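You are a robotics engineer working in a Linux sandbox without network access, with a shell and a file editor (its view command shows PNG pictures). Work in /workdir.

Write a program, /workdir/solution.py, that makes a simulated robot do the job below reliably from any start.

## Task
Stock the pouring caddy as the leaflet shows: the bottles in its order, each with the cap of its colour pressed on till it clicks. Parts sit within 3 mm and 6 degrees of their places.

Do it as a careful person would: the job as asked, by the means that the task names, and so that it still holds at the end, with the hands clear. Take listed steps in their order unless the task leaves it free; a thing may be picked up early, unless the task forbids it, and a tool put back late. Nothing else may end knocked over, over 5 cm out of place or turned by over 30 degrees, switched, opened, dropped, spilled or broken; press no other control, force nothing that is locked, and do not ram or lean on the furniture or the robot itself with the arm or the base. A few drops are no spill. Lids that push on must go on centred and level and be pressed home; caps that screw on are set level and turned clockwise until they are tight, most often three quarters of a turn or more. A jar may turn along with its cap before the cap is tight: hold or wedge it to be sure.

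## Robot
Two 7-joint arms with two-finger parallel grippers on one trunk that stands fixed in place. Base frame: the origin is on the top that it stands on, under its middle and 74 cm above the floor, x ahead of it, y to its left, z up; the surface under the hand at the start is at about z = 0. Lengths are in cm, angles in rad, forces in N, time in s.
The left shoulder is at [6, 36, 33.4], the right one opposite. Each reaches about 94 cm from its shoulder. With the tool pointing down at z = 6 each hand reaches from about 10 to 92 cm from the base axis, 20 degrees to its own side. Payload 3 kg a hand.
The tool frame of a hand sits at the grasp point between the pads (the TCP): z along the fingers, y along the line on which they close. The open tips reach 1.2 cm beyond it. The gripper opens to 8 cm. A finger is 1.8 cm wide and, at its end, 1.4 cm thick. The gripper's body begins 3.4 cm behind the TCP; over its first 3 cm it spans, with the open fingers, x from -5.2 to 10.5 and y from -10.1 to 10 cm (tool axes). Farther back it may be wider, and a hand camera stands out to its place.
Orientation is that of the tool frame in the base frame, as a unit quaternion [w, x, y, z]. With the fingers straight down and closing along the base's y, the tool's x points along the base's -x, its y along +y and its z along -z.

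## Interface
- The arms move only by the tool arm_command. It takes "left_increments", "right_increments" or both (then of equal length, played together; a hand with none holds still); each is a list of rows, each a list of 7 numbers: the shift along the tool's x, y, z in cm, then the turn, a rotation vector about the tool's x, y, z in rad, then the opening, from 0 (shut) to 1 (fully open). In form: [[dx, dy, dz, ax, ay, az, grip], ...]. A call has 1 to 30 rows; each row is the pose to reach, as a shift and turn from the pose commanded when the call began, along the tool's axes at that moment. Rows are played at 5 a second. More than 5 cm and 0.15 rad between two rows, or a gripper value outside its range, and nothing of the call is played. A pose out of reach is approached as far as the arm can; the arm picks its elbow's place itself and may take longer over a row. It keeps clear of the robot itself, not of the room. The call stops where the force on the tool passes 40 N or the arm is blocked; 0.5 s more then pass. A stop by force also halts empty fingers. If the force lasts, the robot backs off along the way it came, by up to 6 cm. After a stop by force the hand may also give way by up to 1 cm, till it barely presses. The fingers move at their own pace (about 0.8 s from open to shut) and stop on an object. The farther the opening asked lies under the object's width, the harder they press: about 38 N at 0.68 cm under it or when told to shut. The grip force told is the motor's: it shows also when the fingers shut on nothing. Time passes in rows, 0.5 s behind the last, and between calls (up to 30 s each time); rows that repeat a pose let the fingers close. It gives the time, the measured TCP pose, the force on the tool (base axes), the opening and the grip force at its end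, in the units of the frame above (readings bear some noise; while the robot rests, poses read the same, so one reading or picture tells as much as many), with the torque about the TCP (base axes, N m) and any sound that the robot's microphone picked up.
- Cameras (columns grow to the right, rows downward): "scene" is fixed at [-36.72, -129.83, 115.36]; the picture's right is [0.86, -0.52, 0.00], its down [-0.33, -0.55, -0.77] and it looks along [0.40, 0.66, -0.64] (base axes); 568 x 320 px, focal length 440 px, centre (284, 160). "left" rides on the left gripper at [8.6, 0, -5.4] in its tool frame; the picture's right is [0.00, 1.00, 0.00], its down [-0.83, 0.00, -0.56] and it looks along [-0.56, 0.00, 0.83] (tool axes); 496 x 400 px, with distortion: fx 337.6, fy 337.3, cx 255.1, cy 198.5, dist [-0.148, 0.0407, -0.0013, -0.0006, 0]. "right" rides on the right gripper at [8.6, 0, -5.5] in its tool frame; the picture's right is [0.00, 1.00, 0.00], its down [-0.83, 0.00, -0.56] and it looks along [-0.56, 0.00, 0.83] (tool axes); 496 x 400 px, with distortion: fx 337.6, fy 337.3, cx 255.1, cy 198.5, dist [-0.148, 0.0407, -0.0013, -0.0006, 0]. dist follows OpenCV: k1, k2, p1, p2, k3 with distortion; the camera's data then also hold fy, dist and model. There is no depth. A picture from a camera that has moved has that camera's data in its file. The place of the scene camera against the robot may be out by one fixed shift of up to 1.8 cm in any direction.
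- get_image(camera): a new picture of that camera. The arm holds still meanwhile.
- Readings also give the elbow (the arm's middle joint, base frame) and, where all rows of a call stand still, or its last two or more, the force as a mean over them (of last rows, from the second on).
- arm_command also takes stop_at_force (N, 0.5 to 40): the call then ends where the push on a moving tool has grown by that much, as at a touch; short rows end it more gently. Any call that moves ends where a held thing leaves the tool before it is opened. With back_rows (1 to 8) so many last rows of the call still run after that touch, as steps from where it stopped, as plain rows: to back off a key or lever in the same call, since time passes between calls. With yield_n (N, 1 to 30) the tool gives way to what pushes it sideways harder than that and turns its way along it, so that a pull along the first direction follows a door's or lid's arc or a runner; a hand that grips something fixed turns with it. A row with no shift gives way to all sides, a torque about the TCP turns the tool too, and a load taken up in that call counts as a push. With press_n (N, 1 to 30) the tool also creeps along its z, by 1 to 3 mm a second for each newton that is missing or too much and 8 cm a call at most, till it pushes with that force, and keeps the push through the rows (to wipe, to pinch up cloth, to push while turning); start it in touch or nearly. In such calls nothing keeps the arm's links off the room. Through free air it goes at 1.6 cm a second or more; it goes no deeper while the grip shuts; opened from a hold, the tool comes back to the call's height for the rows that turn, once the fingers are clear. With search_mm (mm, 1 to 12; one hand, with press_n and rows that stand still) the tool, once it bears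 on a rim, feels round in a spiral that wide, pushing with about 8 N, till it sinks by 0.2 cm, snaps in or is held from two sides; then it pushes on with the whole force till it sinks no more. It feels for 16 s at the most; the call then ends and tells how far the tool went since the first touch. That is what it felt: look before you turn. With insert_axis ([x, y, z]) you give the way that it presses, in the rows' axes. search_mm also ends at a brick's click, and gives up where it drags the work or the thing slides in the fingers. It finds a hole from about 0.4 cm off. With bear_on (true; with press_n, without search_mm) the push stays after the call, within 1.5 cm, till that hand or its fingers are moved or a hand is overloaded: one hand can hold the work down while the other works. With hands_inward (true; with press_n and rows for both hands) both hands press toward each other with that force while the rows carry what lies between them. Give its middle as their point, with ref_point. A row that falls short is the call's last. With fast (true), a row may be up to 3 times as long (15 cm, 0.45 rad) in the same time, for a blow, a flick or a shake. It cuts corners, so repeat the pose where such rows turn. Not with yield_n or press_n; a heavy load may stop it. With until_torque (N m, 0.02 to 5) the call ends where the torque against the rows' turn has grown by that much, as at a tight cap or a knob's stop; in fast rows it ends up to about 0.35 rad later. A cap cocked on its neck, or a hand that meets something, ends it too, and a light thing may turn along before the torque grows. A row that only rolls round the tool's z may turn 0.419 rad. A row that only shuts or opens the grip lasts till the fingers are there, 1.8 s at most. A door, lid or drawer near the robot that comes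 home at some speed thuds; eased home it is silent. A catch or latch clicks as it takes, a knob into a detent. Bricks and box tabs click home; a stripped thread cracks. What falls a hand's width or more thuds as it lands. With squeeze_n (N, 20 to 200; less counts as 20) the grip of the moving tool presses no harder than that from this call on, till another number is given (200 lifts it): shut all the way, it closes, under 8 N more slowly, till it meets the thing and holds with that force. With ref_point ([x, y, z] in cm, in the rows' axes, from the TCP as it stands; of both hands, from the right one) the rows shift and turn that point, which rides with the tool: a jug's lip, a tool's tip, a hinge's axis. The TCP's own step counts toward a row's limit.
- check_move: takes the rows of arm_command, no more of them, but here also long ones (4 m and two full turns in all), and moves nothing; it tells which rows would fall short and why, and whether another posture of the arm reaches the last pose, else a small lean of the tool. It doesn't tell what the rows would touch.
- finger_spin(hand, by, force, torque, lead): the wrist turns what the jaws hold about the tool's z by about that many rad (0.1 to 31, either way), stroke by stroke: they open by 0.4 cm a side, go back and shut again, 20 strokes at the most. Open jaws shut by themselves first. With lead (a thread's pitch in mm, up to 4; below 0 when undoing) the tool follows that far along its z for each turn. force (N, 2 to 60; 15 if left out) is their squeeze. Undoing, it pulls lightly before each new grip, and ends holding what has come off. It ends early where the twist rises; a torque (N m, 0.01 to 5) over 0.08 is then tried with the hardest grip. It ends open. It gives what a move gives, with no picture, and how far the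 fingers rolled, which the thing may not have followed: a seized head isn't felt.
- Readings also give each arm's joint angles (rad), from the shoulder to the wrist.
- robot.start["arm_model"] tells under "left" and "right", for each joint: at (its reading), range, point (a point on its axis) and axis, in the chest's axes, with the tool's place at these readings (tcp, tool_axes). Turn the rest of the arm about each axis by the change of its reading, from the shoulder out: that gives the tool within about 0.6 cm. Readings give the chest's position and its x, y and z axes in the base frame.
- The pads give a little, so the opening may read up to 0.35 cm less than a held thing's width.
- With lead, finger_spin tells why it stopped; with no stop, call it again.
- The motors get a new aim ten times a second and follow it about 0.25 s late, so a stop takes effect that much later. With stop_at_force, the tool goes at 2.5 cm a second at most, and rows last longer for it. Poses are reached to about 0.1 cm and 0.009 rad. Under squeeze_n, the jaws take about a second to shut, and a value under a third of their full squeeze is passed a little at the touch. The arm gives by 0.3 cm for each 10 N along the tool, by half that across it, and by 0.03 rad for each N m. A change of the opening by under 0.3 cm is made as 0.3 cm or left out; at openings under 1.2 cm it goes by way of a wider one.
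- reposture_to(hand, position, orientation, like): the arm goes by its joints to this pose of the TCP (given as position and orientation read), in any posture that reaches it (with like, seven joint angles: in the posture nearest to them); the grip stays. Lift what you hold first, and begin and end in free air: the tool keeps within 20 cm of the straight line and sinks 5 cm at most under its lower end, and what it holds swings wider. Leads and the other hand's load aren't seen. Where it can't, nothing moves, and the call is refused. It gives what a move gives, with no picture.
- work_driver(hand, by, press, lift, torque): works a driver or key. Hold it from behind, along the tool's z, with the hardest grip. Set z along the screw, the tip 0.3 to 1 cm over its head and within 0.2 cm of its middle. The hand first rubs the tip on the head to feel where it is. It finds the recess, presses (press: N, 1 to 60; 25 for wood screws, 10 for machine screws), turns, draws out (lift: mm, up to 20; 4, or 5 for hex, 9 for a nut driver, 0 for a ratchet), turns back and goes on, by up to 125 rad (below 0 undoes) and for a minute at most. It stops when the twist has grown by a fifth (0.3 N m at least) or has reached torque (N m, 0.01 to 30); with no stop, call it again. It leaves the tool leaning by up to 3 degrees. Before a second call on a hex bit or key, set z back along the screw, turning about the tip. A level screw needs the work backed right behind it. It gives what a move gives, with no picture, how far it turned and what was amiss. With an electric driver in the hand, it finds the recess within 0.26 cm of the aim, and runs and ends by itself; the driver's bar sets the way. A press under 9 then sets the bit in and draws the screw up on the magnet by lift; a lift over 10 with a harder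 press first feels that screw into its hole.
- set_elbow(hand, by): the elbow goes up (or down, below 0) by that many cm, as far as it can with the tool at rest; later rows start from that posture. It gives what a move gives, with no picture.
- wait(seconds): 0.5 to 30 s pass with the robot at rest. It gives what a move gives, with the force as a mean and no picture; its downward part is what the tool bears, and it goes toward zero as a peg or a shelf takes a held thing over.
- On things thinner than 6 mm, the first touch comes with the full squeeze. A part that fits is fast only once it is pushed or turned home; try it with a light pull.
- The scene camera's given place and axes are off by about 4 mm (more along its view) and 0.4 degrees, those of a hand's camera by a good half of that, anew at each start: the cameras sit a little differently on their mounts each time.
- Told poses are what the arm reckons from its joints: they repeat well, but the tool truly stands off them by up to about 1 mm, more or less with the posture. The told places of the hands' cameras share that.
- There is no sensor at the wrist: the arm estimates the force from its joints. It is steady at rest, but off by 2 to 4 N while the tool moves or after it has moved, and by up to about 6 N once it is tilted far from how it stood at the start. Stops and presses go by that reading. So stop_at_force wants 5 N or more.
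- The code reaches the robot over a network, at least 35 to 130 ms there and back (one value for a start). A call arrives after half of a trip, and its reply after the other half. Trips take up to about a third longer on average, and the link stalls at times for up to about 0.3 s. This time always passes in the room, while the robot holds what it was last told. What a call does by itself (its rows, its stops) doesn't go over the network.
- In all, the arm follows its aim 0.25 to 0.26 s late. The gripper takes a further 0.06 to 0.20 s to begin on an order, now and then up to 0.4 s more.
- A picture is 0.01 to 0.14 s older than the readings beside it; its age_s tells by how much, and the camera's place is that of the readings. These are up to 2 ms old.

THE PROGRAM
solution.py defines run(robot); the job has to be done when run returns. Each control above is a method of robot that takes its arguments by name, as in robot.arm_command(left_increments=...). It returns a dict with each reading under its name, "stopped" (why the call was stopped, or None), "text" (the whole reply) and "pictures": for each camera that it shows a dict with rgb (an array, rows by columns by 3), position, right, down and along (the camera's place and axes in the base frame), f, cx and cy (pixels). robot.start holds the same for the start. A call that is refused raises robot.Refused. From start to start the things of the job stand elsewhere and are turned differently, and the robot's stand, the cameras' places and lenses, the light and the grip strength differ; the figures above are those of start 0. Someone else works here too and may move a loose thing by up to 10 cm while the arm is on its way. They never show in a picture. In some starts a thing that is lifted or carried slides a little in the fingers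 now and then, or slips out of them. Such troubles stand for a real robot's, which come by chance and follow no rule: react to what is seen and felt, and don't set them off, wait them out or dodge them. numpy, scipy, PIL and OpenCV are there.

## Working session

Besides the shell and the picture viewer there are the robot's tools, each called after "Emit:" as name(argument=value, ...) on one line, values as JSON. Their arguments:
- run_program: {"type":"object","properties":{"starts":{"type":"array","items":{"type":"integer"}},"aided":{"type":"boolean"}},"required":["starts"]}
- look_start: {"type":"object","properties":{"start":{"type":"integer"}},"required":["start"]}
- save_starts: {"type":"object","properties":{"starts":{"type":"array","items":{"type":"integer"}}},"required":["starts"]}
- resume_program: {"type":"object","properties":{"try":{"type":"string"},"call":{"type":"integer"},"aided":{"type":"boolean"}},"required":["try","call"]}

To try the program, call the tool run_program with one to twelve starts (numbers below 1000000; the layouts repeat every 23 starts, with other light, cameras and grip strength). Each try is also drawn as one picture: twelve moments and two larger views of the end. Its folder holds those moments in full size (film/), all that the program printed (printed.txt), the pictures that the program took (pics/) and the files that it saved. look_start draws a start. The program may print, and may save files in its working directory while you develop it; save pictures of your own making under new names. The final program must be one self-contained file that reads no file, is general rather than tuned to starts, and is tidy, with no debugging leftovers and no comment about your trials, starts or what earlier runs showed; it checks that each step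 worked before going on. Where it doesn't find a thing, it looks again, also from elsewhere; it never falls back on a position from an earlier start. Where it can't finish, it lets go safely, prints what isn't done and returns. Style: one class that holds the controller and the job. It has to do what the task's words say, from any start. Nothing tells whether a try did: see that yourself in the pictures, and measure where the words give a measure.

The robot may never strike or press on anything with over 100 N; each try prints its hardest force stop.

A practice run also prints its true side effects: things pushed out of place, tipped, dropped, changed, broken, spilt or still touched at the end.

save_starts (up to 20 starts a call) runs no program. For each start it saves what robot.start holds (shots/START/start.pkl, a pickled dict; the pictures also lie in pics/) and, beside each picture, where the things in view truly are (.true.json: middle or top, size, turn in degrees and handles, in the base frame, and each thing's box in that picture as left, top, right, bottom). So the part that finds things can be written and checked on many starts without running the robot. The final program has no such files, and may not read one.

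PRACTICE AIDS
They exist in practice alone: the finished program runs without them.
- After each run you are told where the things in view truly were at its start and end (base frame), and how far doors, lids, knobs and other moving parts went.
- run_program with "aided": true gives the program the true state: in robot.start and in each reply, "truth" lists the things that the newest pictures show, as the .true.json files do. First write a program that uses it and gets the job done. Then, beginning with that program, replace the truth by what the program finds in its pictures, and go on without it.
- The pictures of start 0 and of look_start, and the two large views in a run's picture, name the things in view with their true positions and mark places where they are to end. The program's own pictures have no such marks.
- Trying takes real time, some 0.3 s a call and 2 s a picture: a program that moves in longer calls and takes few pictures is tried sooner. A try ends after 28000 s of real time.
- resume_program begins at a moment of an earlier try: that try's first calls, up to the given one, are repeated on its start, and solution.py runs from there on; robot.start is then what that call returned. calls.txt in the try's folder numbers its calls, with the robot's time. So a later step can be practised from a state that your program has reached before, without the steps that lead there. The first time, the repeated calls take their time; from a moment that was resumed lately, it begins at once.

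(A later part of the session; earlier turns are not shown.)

```bash
cd /workdir; cat src/80_job.py; cat src/20_arms.py
```

```text
    # ---- the job

    def is_ready(self, thing):
        """Tells if what the thing belongs in or on is in its own place."""
        return thing.host.pose is not None and (thing.host is self.caddy or thing.host in self.done)

    def is_seated(self, thing):
        """Tells if the thing was last seen in its seat."""
        if thing.pose is None or thing.base is not thing.host or thing.shape is CAP:
            return False
        off = inverse(thing.goal) @ thing.pose
        return norm(off[:3, 3]) < 0.35 and lean(off) < 0.09

    def recover(self):
        """Gets the hands clear of the table after a setback."""
        for hand in HANDS:
            if self.carries(hand):
                with suppress(Setback):
                    self.check_load()
            if not self.load and self.opening[hand] == 0:
                self.set_fingers(hand, max(self.read(hand, "finger_gap") + 0.8, 1.3))
            self.rise(hand)
            if not self.load and self.opening[hand] < FULL_GAP:
                self.set_fingers(hand, FULL_GAP)

    def check_seat(self, thing, pictures):
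        """Counts the thing as done if the pictures show it in its seat; else it is stuck or lost."""
        is_seen = self.note(thing, self.sight_seated(thing, pictures), thing.host)
        if is_seen and self.is_seated(thing):
            self.done.add(thing)
            self.move(thing, thing.goal)
        else:
            self.done.discard(thing)
            self.move(thing, thing.pose if is_seen else None)

    def step(self, thing):
        """Takes the thing one move nearer to its seat."""
        self.find_lost(thing)
        if not self.load and thing in self.unfaced:
            self.face(thing)
        if self.is_seated(thing):
            self.done.add(thing)
            return
        if not self.load:
            self.take(thing)
        hand, is_due = self.load.hand, self.load.thing is thing
        self.deliver(thing)
        if is_due and thing.base and thing not in self.done:
            self.move(thing, None)
            picture = self.picture(hand)
            self.review(picture, self.caddy)
            self.check_seat(thing, [picture])

    def put_in(self, thing):
        """Works on a thing until it is in its seat, cannot be found or has been tried often enough."""
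        self.setbacks = 0
        for _ in range(ATTEMPTS):
            try:
                self.step(thing)
            except Setback as setback:
                print(f"{thing}: {setback}")
                self.setbacks, self.misses = self.setbacks + 1, self.misses + 1
                self.recover()
            if thing in self.done or {thing, self.caddy} & self.given_up:
                break
        if self.load:
            self.let_go()

    def inspect(self):
        """Checks that all that has been put in the caddy is still in its seat; a cap has been checked by its click."""
        if pictures := self.caddy.pose is not None and self.look_round(self.caddy.middle[:2], 38):
            self.note(self.caddy, sight(self.caddy, pictures, self.solids(self.caddy), sliding(self.caddy, 0.3)))
            for thing in self.stock:
                if thing in self.done and thing.shape is not CAP and self.is_ready(thing):
                    self.check_seat(thing, pictures)

    def start_up(self):
        """Lifts both hands and draws them back from whatever stands ahead."""
        for hand in HANDS:
            self.calibrate(hand, self.robot.start["pictures"][hand])
            pose = self.tool(hand)
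            pose[2, 3] = max(pose[2, 3], 39)
            self.glide(hand, pose)
            pose[0, 3] = min(pose[0, 3], 44)
            self.glide(hand, pose)

    def work(self):
        try:
            self.start_up()
            self.survey()
            for _ in range(PASSES):
                self.given_up.clear()
                for thing in self.stock:
                    if thing not in self.done and (thing.host is self.caddy or thing.host in self.done):
                        self.put_in(thing)
                self.inspect()
                if self.done == set(self.stock):
                    break
            for hand in HANDS:
                self.park(hand, self.parks(hand)[0])
        except Setback as setback:
            print(f"Stopped: {setback}")
            if self.load:
                self.let_go()
        for thing in self.stock:
            if thing not in self.done:
                print(f"Not done: the {thing} is not in its place.")


def run(robot):
    CaddyStocker(robot).work()
# ---------------------------------------------------------------------------------- the arms

HANDS = ("left", "right")
OTHER = {"left": "right", "right": "left"}
ARM_FOOT = {"left": shift(6, 36, 0.1), "right": shift(6, -36, 0.1)}
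# The left arm is the mirror image of the right one, which the following figures describe.
MIRROR = {"left": np.diag([1.0, -1, 1, 1]), "right": np.eye(4)}
# Each link's frame in that of the link before, and how joint readings map to their turns.
LINK_STEPS = [shift(*offset) @ turn("x", twist * np.pi / 2) for offset, twist in (
    ((0, 0, 33.3), 0), ((0, 0, 0), -1), ((0, -31.6, 0), 1), ((8.25, 0, 0), 1),
    ((-8.25, 38.4, 0), -1), ((0, 0, 0), 1), ((8.8, 0, 0), 1))]
JOINT_SIGN = np.array([1, 1, 1, -1, 1, -1, 1])
JOINT_ZERO = np.pi * np.array([0, 0, 0, 0, 0, 1, 0.25])
TOOL_STEP = shift(z=20.72) @ turn("z", 0.75 * np.pi)
JOINT_LOW = np.array([-2.86, -1.72, -2.86, 0.45, -2.86, -0.57, -3.64])
JOINT_HIGH = np.array([2.86, 1.72, 2.86, 3.03, 2.86, 2.45, 2.07])
# Out of the way, pointing sideways, with the shoulder's housing set along x or along y.
PARKS = np.array([[-1.3, -0.1, 0, 1.9, 0, 1.3, -0.8], [0, -0.2, -1.4, 1.9, 0, 1.3, -0.8]])
DRAWN_IN = np.array([0, -0.25, 0, 2.3, 0, 1.2, 0])  # The hand is high and near, whichever way the arm points.
DOWN = turn("y", np.pi)
CAMERA = shift(8.57, 0, -5.54) @ turn("y", -0.5974) @ turn("z", np.pi / 2)
FULL_GAP = 8.0


def beads(start, end, radius, count):
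    return [(*point, radius) for point in np.linspace(start, end, count)]


LINK_SPHERES = {
    1: [(0, 0, -15.9, 5.5), (0, 0, -11.2, 4.9), (0, -1.1, -6.4, 4.8), (0, -3.2, -2.1, 5.7), (0, -8, 1.5, 5.7), (0, -3, 0, 5.6)],
    2: [(0, -1.7, 7.5, 6.1), (0, -3.4, 4.4, 6.0), (0, -7, 1.9, 5.8)] + beads((0, -11, 0), (0, -19, 0), 5.8, 3),
    3: beads((0, 0, -12), (0, 0, -8), 5.8, 2) + beads((3, 2, -4), (8.25, 6, 0), 5.8, 3),
    4: beads((0, 0, 6), (-5, 4, 2), 5.8, 3) + beads((-8.25, 8, 0), (-8.25, 12, 0), 5.8, 2),
    5: (beads((0, 0, -26), (0, 2, -20), 5.8, 3) + beads((0, 6, -16), (0, 6.3, -13), 4.2, 2)
        + beads((0, 6, -8.9), (0, 7.4, -4.6), 3.4, 2) + [(0, 4, 0, 5.1), (0, 8.1, 0.6, 4.8)]),
    6: [(-1.7, -1.2, 0.9, 5.2), (5, 0, 0, 5.3)] + beads((9, -2.9, 0), (8.4, 4.4, 0), 4.6, 3)}
HAND_SPHERES = np.array(
    beads((0, 0, -13.3), (0, 0, -16), 4.6, 2) + beads((0, -6.8, -12.7), (0, 6.8, -12.7), 2.2, 5)
    + [bead for z in (-5.8, -8.0, -10.0) for bead in beads((0, -8, z), (0, 8, z), 2.3, 9)]
    + [bead for x in (-1.1, 1.1) for bead in beads((x, -9.2, -4.45), (x, 9.2, -4.45), 1.05, 13)]
    + [bead for y in (-0.9, 0.9) for bead in beads((-4.3, y, -5.2), (-4.3, y, -7.4), 1.15, 3)]
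    + beads((3.5, 0, -9.1), (7.2, 0, -7.6), 0.9, 3) + [(9.2, 0, -6.6, 2.1)])
FINGER_SPHERES = np.array(
    [(x, y, z, 0.48) for x in (-0.45, 0.45) for y in (0.48, 0.95) for z in (0.72, -0.05)]
    + [(x, 0.7, 1.1, 0.1) for x in (-0.8, 0.8)]
    + [(x, y, z, r) for x in (-0.4, 0.4) for y, z, r in ((1.4, -1.0, 0.6), (1.9, -1.9, 0.7))] + [(0, 1.8, -2.8, 1.0)])
# The arms' feet and columns, and the camera mast between them.
TRUNK = [solid for foot in ARM_FOOT.values() for solid in (
    drum(7.3, 0, 4, foot), drum(6.1, 0, 20, foot),
    box((-15.5, -9.5, 0), (1, 9.5, 1.5), foot), box((-14, -7.5, 0), (0, 7.5, 11), foot))] + [
    drum(4.9, 0, 8), box((-11, -2.8, 8), (7.5, 2.8, 11.2)), box((-45, -2.5, 11), (2.5, 2.5, 110))]
# The robot will not bring a hand or a link within this berth of its other links, or of a zone round each foot.
BERTH = 1.75
FOOT_ZONES = [drum(8.9, 0, 14.1, foot)._replace(pad=BERTH) for foot in ARM_FOOT.values()]


def link_frames(hand, postures):
    """For each posture the frames of the seven links (1 to 7) and of the tool (8)."""
    turns = turn("z", np.atleast_2d(postures) * JOINT_SIGN + JOINT_ZERO)
    frames = [np.broadcast_to(ARM_FOOT[hand] @ MIRROR[hand], (len(turns), 4, 4))]
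    for joint, step in enumerate(LINK_STEPS):
        frames.append(frames[-1] @ step @ turns[:, joint])
    return np.stack(frames + [frames[-1] @ TOOL_STEP @ MIRROR[hand]], axis=1)


def tool_at(hand, posture):
    return link_frames(hand, posture)[0, 8]


def link_spheres(frames, links):
    spheres = [np.array(LINK_SPHERES[link]) for link in links]
    centres = [carry(frames[:, link], own[:, :3]) for link, own in zip(links, spheres)]
    return np.concatenate(centres, axis=1), np.concatenate(spheres)[:, 3]


def finger_spheres(gap):
    finger = FINGER_SPHERES + (0, gap / 2, 0, 0)
    return np.vstack([finger, finger * (1, -1, 1, 1)])


def hand_spheres(gap):
    return np.vstack([HAND_SPHERES, finger_spheres(gap)])


def arm_solids(hand, posture, ahead=1.2):
    """The links, and the gripper as a box that ends so far ahead of the TCP."""
    frames = link_frames(hand, posture)
    centres, radii = link_spheres(frames, LINK_SPHERES)
    return balls(np.c_[centres[0], radii]) + [box((-5.3, -10.3, -18), (11, 10.3, ahead), frames[0, 8])]


def finger_solids(tool, gap):
    return [box(low, high, tool @ turn("z", side) @ shift(y=gap / 2)) for side in (0, np.pi) for low, high in (
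        ((-0.9, 0, -0.55), (0.9, 1.4, 1.2)), ((-1, 0.7, -1.6), (1, 2.3, -0.55)), ((-1.05, 0, -3.4), (1.05, 2.7, -1.6)))]


def outer_room(frames, spheres, solids):
    """For each posture the gap from the arm, with a margin, and from the tool's spheres to the solids."""
    return np.minimum(solids.room(*link_spheres(frames, range(2, 7))) - 0.8, solids.room(carry(frames[:, 8], spheres[:, :3]), spheres[:, 3]))


def inner_room(frames, spheres, zones):
    """For each posture the gap beyond the berth from the arm to itself and to the zones; a load needs no berth."""
    bare = len(HAND_SPHERES) + 2 * len(FINGER_SPHERES)
    (upper, upper_radii), (wrist, wrist_radii) = link_spheres(frames, (1, 2)), link_spheres(frames, (5, 6))
    gripper, radii = carry(frames[:, 8], spheres[:, :3]), spheres[:, 3] + BERTH * (np.arange(len(spheres)) < bare)
    far, far_radii = np.hstack([wrist[:, 3:], gripper]), np.r_[wrist_radii[3:] + BERTH, radii]
    return np.min([sphere_gap(far, far_radii, upper, upper_radii), sphere_gap(gripper[:, 7:], spheres[7:, 3], wrist[:, :5], wrist_radii[:5]),
                   zones.room(gripper[:, :bare], spheres[:bare, 3]), zones.room(*link_spheres(frames, range(3, 7)))], axis=0)


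def arm_room(hand, postures, spheres, solids, zones=None):
    """For each posture the room to spare; that toward the robot's own berth counts double, since it does no harm to meet it."""
    frames = link_frames(hand, postures)
    return np.minimum(outer_room(frames, spheres, solids), 2 * inner_room(frames, spheres, zones) if zones else np.inf)


def limit_room(postures):
    return np.minimum(postures - JOINT_LOW, JOINT_HIGH - postures)


def solve_postures(hand, tools, steps=65):
    """The postures that reach each tool pose, sampled over the last joint: (postures, pose index)."""
    last = np.linspace(-2.8, 2.8, steps)
    wrist = (MIRROR[hand] @ tools @ MIRROR[hand] @ inverse(TOOL_STEP))[:, None] @ inverse(LINK_STEPS[6] @ turn("z", last))
    index, last = np.repeat(np.arange(len(tools)), steps), np.tile(last, len(tools))
    wrist = wrist.reshape(-1, 4, 4)
    shoulder = np.einsum("nab,na->nb", wrist[:, :3, :3], (ARM_FOOT["right"] @ LINK_STEPS[0])[:3, 3] - wrist[:, :3, 3])
    upper, fore = np.hypot(31.6, 8.25), np.hypot(38.4, 8.25)
    with np.errstate(invalid="ignore"):
        elbow = (np.arccos((upper ** 2 + fore ** 2 - norm(shoulder) ** 2) / (2 * upper * fore))
                 - np.pi - np.arctan(8.25 / 31.6) - np.arctan(8.25 / 38.4))
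        across = 8.25 - 8.25 * np.cos(elbow) - 31.6 * np.sin(elbow)
        along = 8.25 * np.sin(elbow) - 31.6 * np.cos(elbow) - 38.4
        roll = np.arcsin(shoulder[:, 2] / across)
    real = np.isfinite(roll)
    index, last, wrist, shoulder, elbow, across, along, roll = (
        values[real] for values in (index, last, wrist, shoulder, elbow, across, along, roll))
    found = []
    for fifth in (roll, np.pi - roll):
        sixth = np.arctan2(along, across * np.cos(fifth)) - np.arctan2(shoulder[:, 1], shoulder[:, 0])
        chain = LINK_STEPS[3] @ turn("z", elbow) @ LINK_STEPS[4] @ turn("z", fifth) @ LINK_STEPS[5] @ turn("z", sixth)
        axes = wrist[:, :3, :3] @ np.swapaxes(chain[:, :3, :3], 1, 2)
        for side in (1, -1):
            found.append(np.c_[np.arctan2(side * axes[:, 1, 2], side * axes[:, 0, 2]), side * lean(axes),
                               np.arctan2(side * axes[:, 2, 1], -side * axes[:, 2, 0]), elbow, fifth, sixth, last])
    middle = (JOINT_LOW + JOINT_HIGH) / 2
    postures = ((np.vstack(found) - JOINT_ZERO) * JOINT_SIGN - middle + np.pi) % (2 * np.pi) - np.pi + middle
    allowed = limit_room(postures).min(1) > 0.04
    return postures[allowed], np.tile(index, 4)[allowed]


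def posture_cost(postures, start):
    """Low for postures that are near the start, far from the limits and not contorted."""
    return (0.5 * np.abs(postures - start).max(-1) + 1.5 * np.exp(-limit_room(postures) / 0.12).sum(-1)
            + np.abs(postures) @ (0.05, 0.1, 0.25, 0, 0.15, 0, 0))


def follow(hand, postures, legs):
    """For each posture those through which the tool reaches its pose of each leg in turn, and how many legs it can follow."""
    path, sound = [], []
    for goals in legs:
        for _ in range(2):
            frames = link_frames(hand, postures)
            tools = frames[:, 8]
            error = np.c_[(goals - tools)[:, :3, 3] / 100, np.cross(tools[:, :3, :3], goals[:, :3, :3], axis=1).sum(2) / 2]
            axes = frames[:, 1:8, :3, 2] * JOINT_SIGN[:, None] * np.linalg.det(MIRROR[hand])
            levers = np.dstack([np.cross(axes, tools[:, None, :3, 3] - frames[:, 1:8, :3, 3]) / 100, axes])
            step = (levers @ np.linalg.solve(np.swapaxes(levers, 1, 2) @ levers + 1e-4 * np.eye(6), error[..., None]))[..., 0]
            postures = postures + step
        path.append(postures)
        sound.append((np.abs(step).max(1) < 0.02) & (limit_room(postures).min(1) > 0.03))
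    return np.stack(path, axis=1), np.cumprod(sound, axis=0).sum(0)
```

```bash
cd /workdir; cat src/40_vision.py
```

```text
# ------------------------------------------------------------------------------------ vision

# A tone is (log red/green, log blue/green, log brightness), taken against the table's own tone.
WOOD = np.array([0.17, -0.29, 5.1])
# Glossy things mirror the table, so each colour lies on a ray from it: the ray's end, where on it
# the colour sets in, and its range of brightness.
COLOURS = {
    "green": ((-0.43, -0.20), 0.35, (-2, 2)), "red": ((0.78, 0.18), 0.30, (-2, 2)),
    "yellow": ((-0.03, -0.75), 0.35, (-0.9, 2)), "purple": ((0.08, 0.82), 0.45, (-2, 2)),
    "orange": ((0.12, -0.30), 0.45, (-0.9, 2)), "blue": ((-0.52, 0.58), 0.55, (-2, 2)),
    "pink": ((0.36, 0.52), 0.45, (-2, 2)), "sky": ((-0.38, 0.43), 0.68, (-2, 2)),
    "teal": ((-0.64, 0.21), 0.40, (-2, 2)), "white": ((-0.15, 0.24), 0.55, (-0.6, 2)),
    "black": ((-0.14, 0.30), 0.55, (-3, -0.5)), "brown": ((0.02, 0.17), 0.40, (-3, -0.2))}
MUTED = ("white", "black", "brown")
# Woods lie in a patch round a tone instead.
WOODS = {"wood": ((0, 0), 0.12, -0.9), "birch": ((0.04, -0.02), 0.16, -1.2)}
CELL = 0.4  # Side of a cell in maps of the table.
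CLEAR_AHEAD, CLEAR_ASIDE = 49, 102  # Where nothing has been seen, furniture is assumed from this far on.
TRUST = 0.35  # What edges count without the colour, for a thing that is expected there.
Fit = namedtuple("Fit", "score pose")


def tones_of(rgb):
    logs = np.log(rgb + 10)
    return np.stack([logs[..., 0] - logs[..., 1], logs[..., 2] - logs[..., 1], logs.mean(-1)], axis=-1)


def ramp(values, middle, width):
    return np.clip((values - middle) / width + 0.5, 0, 1)


def likeness(tones, colour):
    """How much tones are like a colour, from 0 to 1."""
    if colour in WOODS:
        middle, width, darkest = WOODS[colour]
        return ramp(-norm(tones[..., :2] - middle), -width, 0.06) * ramp(tones[..., 2], darkest, 0.3)
    end, onset, (darkest, lightest) = COLOURS[colour]
    length = np.hypot(*end)
    along = (tones[..., 0] * end[0] + tones[..., 1] * end[1]) / length
    aside = (tones[..., 0] * end[1] - tones[..., 1] * end[0]) / length
    like = ramp(along / length, onset, 0.25) * ramp(0.06 + 0.17 * along - np.abs(aside), 0, 0.08)
    if colour in MUTED:
        like *= ramp(-along, -length - 0.14, 0.08)
    return like * ramp(tones[..., 2], darkest, 0.2) * ramp(-tones[..., 2], -lightest, 0.2)


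def sample(image, pixels):
    flat = pixels.reshape(-1, 2).astype(np.float32)
    rows = np.resize(flat, (len(flat) // 512 + 1, 512, 2))
    values = cv2.remap(image, rows, None, cv2.INTER_LINEAR, borderMode=cv2.BORDER_REPLICATE)
    return values.reshape(-1, *image.shape[2:])[:len(flat)].reshape(pixels.shape[:-1] + image.shape[2:])


@dataclass(eq=False)
class Picture:
    """A hand camera's picture, with the tool's pose and the parts of the robot that may hide things."""
    data: dict
    hand: str
    tool: np.ndarray
    mount: np.ndarray
    robot: list
    wood: np.ndarray = field(default_factory=WOOD.copy)

    @property
    def eye(self):
        return (self.tool @ self.mount)[:3, 3]

    @cached_property
    def rgb(self):
        return cv2.GaussianBlur(np.asarray(self.data["rgb"], np.float32), (0, 0), 0.6)

    def project(self, points):
        x, y, depth = carry(inverse(self.tool @ self.mount), points).T
        x, y = (np.clip(value / np.maximum(depth, 1e-3), -3, 3) for value in (x, y))
        k1, k2, p1, p2, k3 = self.data["dist"]
        r2 = x * x + y * y
        gain = 1 + r2 * (k1 + r2 * (k2 + r2 * k3)) + 2 * (p1 * y + p2 * x)
        return np.c_[(x * gain + p2 * r2) * self.data["f"] + self.data["cx"], (y * gain + p1 * r2) * self.data["fy"] + self.data["cy"]]

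    def shows(self, points, solids=(), alike=()):
        """Which points are in the frame, not hidden by the robot or by the solids, and not in front of those alike in colour."""
        pixels = self.project(points)
        shown = ((pixels > 3) & (pixels < np.array(np.shape(self.data["rgb"])[1::-1]) - 4)).all(1)
        for hiders, grow, beyond in ((self.robot, 0.15, 0), (solids, -0.07, 0), (alike, 0.1, 1)):
            if len(hiders) and shown.any():
                shown[shown] = ~Solids(hiders).hide(self.eye, points[shown] + beyond * (points[shown] - self.eye), grow)
        return shown

    def tones(self, points):
        return tones_of(sample(self.rgb, self.project(points))) - self.wood

    def balance(self, solids):
        """Measures the table's tone in this picture's light."""
        points = table_grid((0, self.eye[1] - 40), (46, self.eye[1] + 40), 1.0).reshape(-1, 3)
        tones = self.tones(points[self.shows(points, solids)]) + self.wood
        for width in (0.16, 0.12, 0.08):
            near = tones[norm(tones[:, :2] - self.wood[:2]) < width]
            if len(near) > 60:
                self.wood = np.median(near[near[:, 2] > np.percentile(near[:, 2], 80) - 0.35], axis=0)


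def disc(size):
    return cv2.getStructuringElement(cv2.MORPH_ELLIPSE, (size, size))


def table_grid(low, high, cell=CELL):
    return np.stack(np.meshgrid(np.arange(low[0], high[0], cell), np.arange(low[1], high[1], cell), 0.0, indexing="ij"), -1)[:, :, 0]


def outline(picture, thing, solids):
    """Where the thing's edges should be seen: points, their outward normals in the picture, their parts."""
    eye = carry(inverse(thing.pose), [picture.eye])[0]
    pieces = []
    for index, part in enumerate(thing.shape.parts):
        ahead = unit(np.clip(eye, part.points.min(0), part.points.max(0)) - eye)
        right = unit(np.cross(ahead, (0.31, 0.53, 0.79)))
        rays = (part.points - eye) @ np.c_[right, np.cross(ahead, right), ahead]
        hull = cv2.convexHull(np.float32(1000 * rays[:, :2] / rays[:, 2:]), returnPoints=False).ravel()
        corners = part.points[np.r_[hull, hull[0]]]
        sides = np.diff(corners, axis=0)
        run = np.r_[0, np.cumsum(norm(np.cross(sides, unit(corners[:-1] + sides / 2 - eye))))]
        step = max(3 * norm(part.points.mean(0) - eye) / picture.data["f"], run[-1] / 130)
        places = np.interp(np.arange(step / 2, run[-1], step), run, np.arange(len(run)))
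        side = places.astype(int)
        pieces.append((corners[side] + sides[side] * (places - side)[:, None], unit(sides[side]), np.full(len(side), index)))
    points, tangents, parts = (np.concatenate(column) for column in zip(*pieces))
    points, tangents = carry(thing.pose, points), tangents @ thing.pose[:3, :3].T
    shown = picture.shows(points, list(solids) + thing.solids)
    points, tangents = points[shown], tangents[shown]
    along = unit(picture.project(points + 0.01 * tangents) - picture.project(points))
    return points, np.c_[along[:, 1], -along[:, 0]], parts[shown]


def edge_profiles(picture, thing, points, normals, parts, span):
    """Along each normal, pixel by pixel: how much the picture has the wanted edge, and its exact offset."""
    offsets = np.arange(-span - 5, span + 6)
    pixels = picture.project(points)[:, None] + offsets[:, None] * normals[:, None]
    sideways = np.c_[-normals[:, 1], normals[:, 0]][:, None]
    rgb = sum(sample(picture.rgb, pixels + step * sideways) for step in (-1.3, 0, 1.3)) / 3
    change = np.gradient(rgb, axis=1)
    slope = norm(change)
    before, here, after = slope[:, 4:-6], slope[:, 5:-5], slope[:, 6:-4]
    strength = here / (rgb[:, 5:-5].mean(-1) + 40)
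    scores = strength ** 2 / (strength ** 2 + 0.04 ** 2) * (0.8 + 0.2 * np.tanh(strength / 0.2)) * (here >= before) * (here > after)
    for index, part in enumerate(thing.shape.parts):
        own = parts == index
        if part.light:
            scores[own] *= np.where(change[own, 5:-5].sum(-1) * part.light < 0, 1, 0.2)
        if part.colour:
            like = likeness(tones_of(rgb[own]) - picture.wood, thing.colour if part.colour == "own" else part.colour)
            inside, outside = np.maximum(like[:, 1:-9], like[:, 3:-7]), like[:, 8:-2]
            scores[own] *= (0.3 + 0.7 * inside) * (1 - 0.7 * outside)
    return scores, offsets[5:-5] + 0.5 * (before - after) / np.minimum(before - 2 * here + after, -1e-6)


def fit(thing, pictures, solids, spread, axes=np.eye(4)):
    """The pose in which the thing's edges match the pictures best, and how well, from 0 to 1.

    spread tells how far the present pose may be off: shifts along and turns about the axes,
    which pass through the thing's middle unless they are given with an origin of their own.
    """
    pivot = axes if axes[:3, 3].any() else shift(*thing.middle) @ axes
    spread, start, moved = np.array(spread, float), thing.pose, np.zeros(6)
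    for first in (True, False, False):
        thing = replace(thing, pose=pivot @ motion(moved * spread) @ inverse(pivot) @ start)
        nudges = [pivot @ motion(step) @ inverse(pivot) for step in 1e-3 * np.diag(spread)]
        seen = [(picture, *outline(picture, thing, solids)) for picture in pictures if picture.shows(thing.probes).any()]
        seen = [view for view in seen if len(view[1]) > 10]
        if not seen:
            return Fit(0.0, start)
        jacobian = np.vstack([np.transpose([((picture.project(carry(nudge, points)) - picture.project(points)) * normals).sum(1) * 1e3
                                            for nudge in nudges]) for picture, points, normals, _ in seen])
        span = int(np.clip(2.5 * norm(jacobian).max(), 5, 40)) if first else 5
        scores, offsets = (np.vstack(column) for column in zip(*(edge_profiles(view[0], thing, *view[1:], span) for view in seen)))
        rows, step = np.arange(len(scores)), np.zeros(6)
        if first:
            guesses = np.random.default_rng(0).normal(size=(1200, 6)) * np.linspace(0, 1.5, 1200)[:, None] * (spread > 0)
            blurred = ndimage.grey_dilation(scores, structure=-0.9 / (1 + span / 4) * np.abs(np.arange(-span // 3, span // 3 + 1))[None])
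            columns = np.clip(np.rint(guesses @ jacobian.T).astype(int) + span, 0, 2 * span)
            step = guesses[np.argmax(blurred[rows, columns].mean(1) - 0.004 * norm(guesses) ** 2)]
        for width in (2.5, 2.0, 1.5, 1.2, 1.0):
            pull = scores * np.exp(-0.5 * ((offsets - (jacobian @ step)[:, None]) / width) ** 2)
            weights, targets = pull.max(1), offsets[rows, pull.argmax(1)]
            weighted = jacobian.T * weights / 1.5 ** 2
            step = np.linalg.solve(weighted @ jacobian + np.eye(6), weighted @ targets - moved)
        moved = moved + step
    return Fit(weights.sum() / (len(weights) + 5), pivot @ motion(moved * spread) @ inverse(pivot) @ start)


def sight(thing, pictures, solids, spread, axes=np.eye(4), trust=0.0):
    """Like fit, with a score that also counts how well the thing's colour fills its outline, or else only by the share trust."""
    found = fit(thing, pictures, solids, spread, axes)
    probes = carry(found.pose, thing.shape.probes)
    fill = np.concatenate([likeness(picture.tones(probes), thing.colour)[picture.shows(probes, solids)] for picture in pictures])
    return found._replace(score=found.score * (trust + (1 - trust) * fill.sum() / (len(fill) + 1)))


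def best_of(sightings):
    return max(sightings, key=lambda sighting: sighting.score, default=Fit(0.0, None))


def clearest(expected, *others):
    """The expected sighting, unless another is clearly better."""
    best = best_of(others)
    return best if best.score > 1.25 * expected.score + 0.02 else expected


def sliding(thing, reach):
    """The spread of a thing that may have slid and turned on a level surface."""
    is_round = thing.shape.spins == ROUND and abs(thing.pose[2, 2]) > 0.9
    return reach, reach, 0, 0, 0, 0 if is_round else reach / (0.4 + 0.6 * thing.shape.radius)


def tumbling(thing, reach):
    """The spread of a thing that may have moved in any way, and its axes."""
    roll = 0 if thing.shape.spins == ROUND else reach / (0.4 + 0.6 * norm(thing.shape.points[:, :2]).max())
    swing = reach / (0.4 + 0.6 * thing.shape.radius)
    return (reach, reach, reach * (0.6 + 0.25 * thing.shape.radius), swing, swing, roll), thing.pose @ shift(*thing.shape.middle)


@lru_cache(40)
def colour_mask(picture, colour):
    """How like the colour each pixel is; birch, which has the table's tone, must also stand out as a light strip."""
    tones = np.float32(tones_of(picture.rgb) - picture.wood)
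    mask = likeness(tones, colour)
    if colour == "birch":
        mask *= ramp(cv2.morphologyEx(cv2.medianBlur(tones[..., 2], 5), cv2.MORPH_TOPHAT, disc(25)), 0.10, 0.14)
    return np.float32(mask)


def colour_map(pictures, colour, grid, height, solids, alike=(), views=1):
    """How like the colour the pictures show the grid's points, raised to a height: less in too few views, nan in none."""
    points = grid + height * UP
    coarse = points[::2, ::2].reshape(-1, 3)
    total, seen = np.zeros((2, *grid.shape[:2]), np.float32)
    for picture in pictures:
        shown = picture.shows(coarse, solids, alike).reshape(points[::2, ::2].shape[:2])
        shown = shown.repeat(2, 0).repeat(2, 1)[:grid.shape[0], :grid.shape[1]]
        if shown.any():
            total[shown] += sample(colour_mask(picture, colour), picture.project(points[shown]))
            seen += shown
    return total / np.where(seen, np.maximum(seen, views), np.nan)


def best_footprints(votes, grid, corners, angles, count):
    """The poses on the grid in which a footprint has most votes inside it and fewest around it."""
    size = int(norm(corners[:, :2]).max() / CELL) + 4
    scores = []
    for angle in angles:
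        cells = carry(turn("z", angle), corners)[:, 1::-1] / CELL + size
        inside = cv2.fillConvexPoly(np.zeros((2 * size + 1,) * 2, np.float32), cv2.convexHull(np.int32(cells * 16)), 1, shift=4)
        ring = cv2.dilate(inside, np.ones((7, 7))) - cv2.dilate(inside, np.ones((3, 3)))
        scores.append(cv2.filter2D(np.nan_to_num(votes), -1, inside / inside.sum() - ring / ring.sum(), borderType=cv2.BORDER_CONSTANT))
    best, angle = np.max(scores, axis=0), np.take(angles, np.argmax(scores, axis=0))
    peaks = np.argwhere((best == ndimage.maximum_filter(best, 9)) & (best > max(0.08, 0.4 * best.max())))
    return [shift(*grid[i, j]) @ turn("z", angle[i, j]) for i, j in sorted(peaks.tolist(), key=lambda peak: -best[tuple(peak)])[:count]]


def likely_poses(thing, rest, pictures, grid, solids, alike, count):
    """The poses of that rest in which the pictures have the thing's colour."""
    corners = carry(rest, thing.shape.points)
    votes = colour_map(pictures, thing.colour, grid, corners[:, 2].min() + min(np.ptp(corners[:, 2]) / 2, 4), solids, alike)
    steps = 1 if thing.shape.spins == ROUND and abs(rest[2, 2]) > 0.9 else int(6 + thing.shape.radius)
    flips = around(1 if thing.shape.spins > 1 and rest[2, 2] > 0.9 or thing.shape is CAP else 2)
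    return [pose @ turn("z", flip) @ rest for pose in best_footprints(votes, grid, corners, around(steps) / 2, count) for flip in flips]


def misfit(shape, poses, solids):
    """For each pose how far a thing of that shape floats or is sunk; the solids have holes, so sinking into them counts less."""
    points = carry(poses, shape.skin)
    over_table, over_solids = points[..., 2].min(1), Solids(solids).room(points, np.zeros(1))
    return np.max([np.minimum(over_table, over_solids), -over_table, -0.3 * over_solids], axis=0)


def tumbled_poses(thing, pictures, grid, solids, alike):
    """Poses of any kind in which the pictures have the thing's colour: random tries, of which the best of each place breed."""
    shape, rng = thing.shape, np.random.default_rng(0)
    heights = np.arange(0.15, 13, CELL)
    cloud = np.nan_to_num(np.dstack([colour_map(pictures, thing.colour, grid, height, solids, alike, 2.5) for height in heights]))
    origin = grid[0, 0] + heights[0] * UP
    seeds = origin + CELL * np.argwhere(cloud >= 0.6 * ndimage.uniform_filter(cloud, (3, 3, 1)).max())
    body = np.vstack([part.points for part in shape.parts if part.colour != "white"])
    centre, half = (body.max(0) + body.min(0)) / 2, np.ptp(body, axis=0) / 2
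    rim = body[rng.permutation(len(body))[:40]] - centre
    inner, outer = np.vstack([rim * (1 - 0.25 / half.clip(0.3)), shape.probes[:30] - centre]), rim * (1 + 0.6 / half)

    def colour_at(points):
        return ndimage.map_coordinates(cloud, ((carry(poses, points) - origin) / CELL).T, order=1, mode="nearest").mean(0)

    poses = motion(np.c_[seeds[rng.integers(len(seeds), size=12000)], Rotation.random(12000, rng).as_rotvec()])
    for step in (1.0, 0.7, 0.5, 0.3, 0.2, 0):
        costs = 0.5 * colour_at(outer) - colour_at(inner)
        poses, costs = poses[np.argsort(costs)[:2000]], np.sort(costs)[:2000]
        poses = poses[np.argsort(costs + 0.1 * misfit(shape, poses @ shift(*-centre), solids))]
        places = np.c_[poses[:, :3, 3] / (2 + shape.radius), 1.2 * poses[:, :3, 2] * np.sign(poses[:, :1, 2])]
        poses = poses[np.sort(np.unique(np.rint(places), axis=0, return_index=True)[1])[:100]]
        if step:
            nudges = rng.normal(size=(40, 6)) * np.linspace(0, step, 40)[:, None] * np.repeat((1, 1.5 / shape.radius), 3)
            poses = (poses @ motion(nudges)[:, None]).reshape(-1, 4, 4)
    return [pose @ flip @ shift(*-centre) for pose in poses[:14] for flip in (UPRIGHT, ON_HEAD)]


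def laid_down(shape, pose):
    """The nearest pose in which a thing of that shape rests on a level surface."""
    turns = turn("z", around(720)) if shape.spins == ROUND else shape.turns
    ups = (np.array(shape.lies)[:, None] @ turns)[..., 2, :3].reshape(-1, 3) @ pose[:3, :3].T
    best, middle = np.argmax(ups[:, 2]), carry(pose, [shape.middle])[0]
    righting = motion(np.r_[middle, unit(np.cross(ups[best], UP)) * np.arccos(min(ups[best, 2], 1))]) @ shift(*-middle)
    pose = righting @ pose @ inverse(turns[best % len(turns)])
    return shift(z=min(SURFACES - carry(pose, shape.points)[:, 2].min(), key=abs)) @ pose


def apart(shape, pose, other):
    """How far a thing's outline in one pose is from that in the other."""
    return norm(carry(pose, shape.points)[:, None] - carry(other, shape.points)).min(1).max()


def sight_fallen(thing, pictures, grid, solids, alike, doubted):
    """The best sighting of a thing that may lie anywhere on the grid in any way; the doubted poses count less."""
    shape, rng = thing.shape, np.random.default_rng(0)

    def judge(pose, reach, is_level=False):
        guess = replace(thing, pose=pose)
        score, pose = fit(guess, pictures, solids, *((sliding(guess, reach),) if is_level else tumbling(guess, reach)))
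        probes = carry(pose, shape.probes)
        shown = np.array([picture.shows(probes, solids, alike) for picture in pictures])
        fill = np.sum(shown * [sample(colour_mask(picture, thing.colour), picture.project(probes)) for picture in pictures])
        score *= fill / max(shown.sum(), 1.8 * len(probes)) * shown.mean(1).max()
        score *= 0.7 ** sum(apart(shape, pose, other) < 1 for other in doubted)
        return Fit(score / (1 + (misfit(shape, pose[None], solids)[0] / 0.8) ** 2), pose)

    pool = [judge(pose, 0.4) for pose in tumbled_poses(thing, pictures, grid, solids, alike)]
    pool += [judge(pose, 0.6, True) for rest in shape.rests for level in SURFACES
             for pose in likely_poses(thing, shift(z=level) @ rest, pictures, grid, solids, alike, 2)]
    for reach in (0.6, 0.5, 0.4, 0.3, 0.15):
        leaders = []
        for _, pose in sorted(pool, key=lambda sighting: -sighting.score):
            if len(leaders) < 12 * reach and all(apart(shape, pose, leader) > 1.2 for leader in leaders):
                leaders.append(pose)
        for pose in leaders:
            spread, axes = tumbling(replace(thing, pose=pose), reach)
            nudges = motion(rng.normal(size=(5, 6)) * spread * np.linspace(0, 2, 5)[:, None])
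            pool += [judge(laid_down(shape, pose), reach, True)] + [judge(nudged, reach) for nudged in axes @ nudges @ inverse(axes) @ pose]
    score, pose = best_of(pool)
    level = best_of(judge(laid_down(shape, pose), reach, True) for reach in (0.15, 0.4))
    return Fit(score, level.pose if level.score > np.interp(apart(shape, pose, level.pose), (0.5, 2), (0.6, 1)) * score else pose)


def openness(picture, thing, solids):
    """Above 0 if the picture has a mouth where the thing's should be, below if it has a closed face; 0 if it does not show that side."""
    _, rim, inside, shade = thing.shape.mouth
    points = carry(thing.pose, np.vstack([rim, inside]))
    if unit(picture.eye - points.mean(0)) @ unit(points.mean(0) - thing.middle) < 0.35 or picture.shows(points, solids).mean() < 0.9:
        return 0.0
    brightness = picture.tones(points)[:, 2]
    return np.percentile(brightness[:len(rim)], 30) - np.median(brightness[len(rim):]) - shade


def sides(right, left):
    """Solids for what may stand beside the stretch of table that has been seen."""
    return [box((CLEAR_AHEAD, left, 0), (200, 200, 200)), box((-100, max(left + 15, CLEAR_ASIDE), 0), (200, 200, 200)),
            box((CLEAR_AHEAD, -200, 0), (200, right, 200)), box((-100, -200, 0), (200, min(right - 15, -CLEAR_ASIDE), 200))]


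def chart_table(pictures, grid, solids):
    """From where the table's wood shows: its free cells, and solids for the walls and for strange things."""
    wood = colour_map(pictures, "wood", grid, 0, [solid._replace(pad=1.5) for solid in solids])
    speck = disc(9)
    low, high = np.percentile(grid[ndimage.binary_opening(wood > 0.5, speck)], (0.05, 99.95), axis=0)
    table = ((grid >= low) & (grid <= high)).all(-1)
    labels, count = ndimage.label(ndimage.binary_opening(table & (wood < 0.5), speck))
    room = [box((high[0], -200, 0), (200, 200, 200)), *sides(low[1], high[1])]
    for label in range(1, count + 1):
        middle, size, degrees = cv2.minAreaRect(np.float32(grid[labels == label][:, :2]))
        if (labels == label).sum() * CELL ** 2 > 15:
            room.append(Solid(shift(*middle, 3) @ turn("z", np.radians(degrees)), np.array([*size, 6]) / 2, False, 0.7))
    return table & np.isfinite(wood) & (labels == 0), room
```

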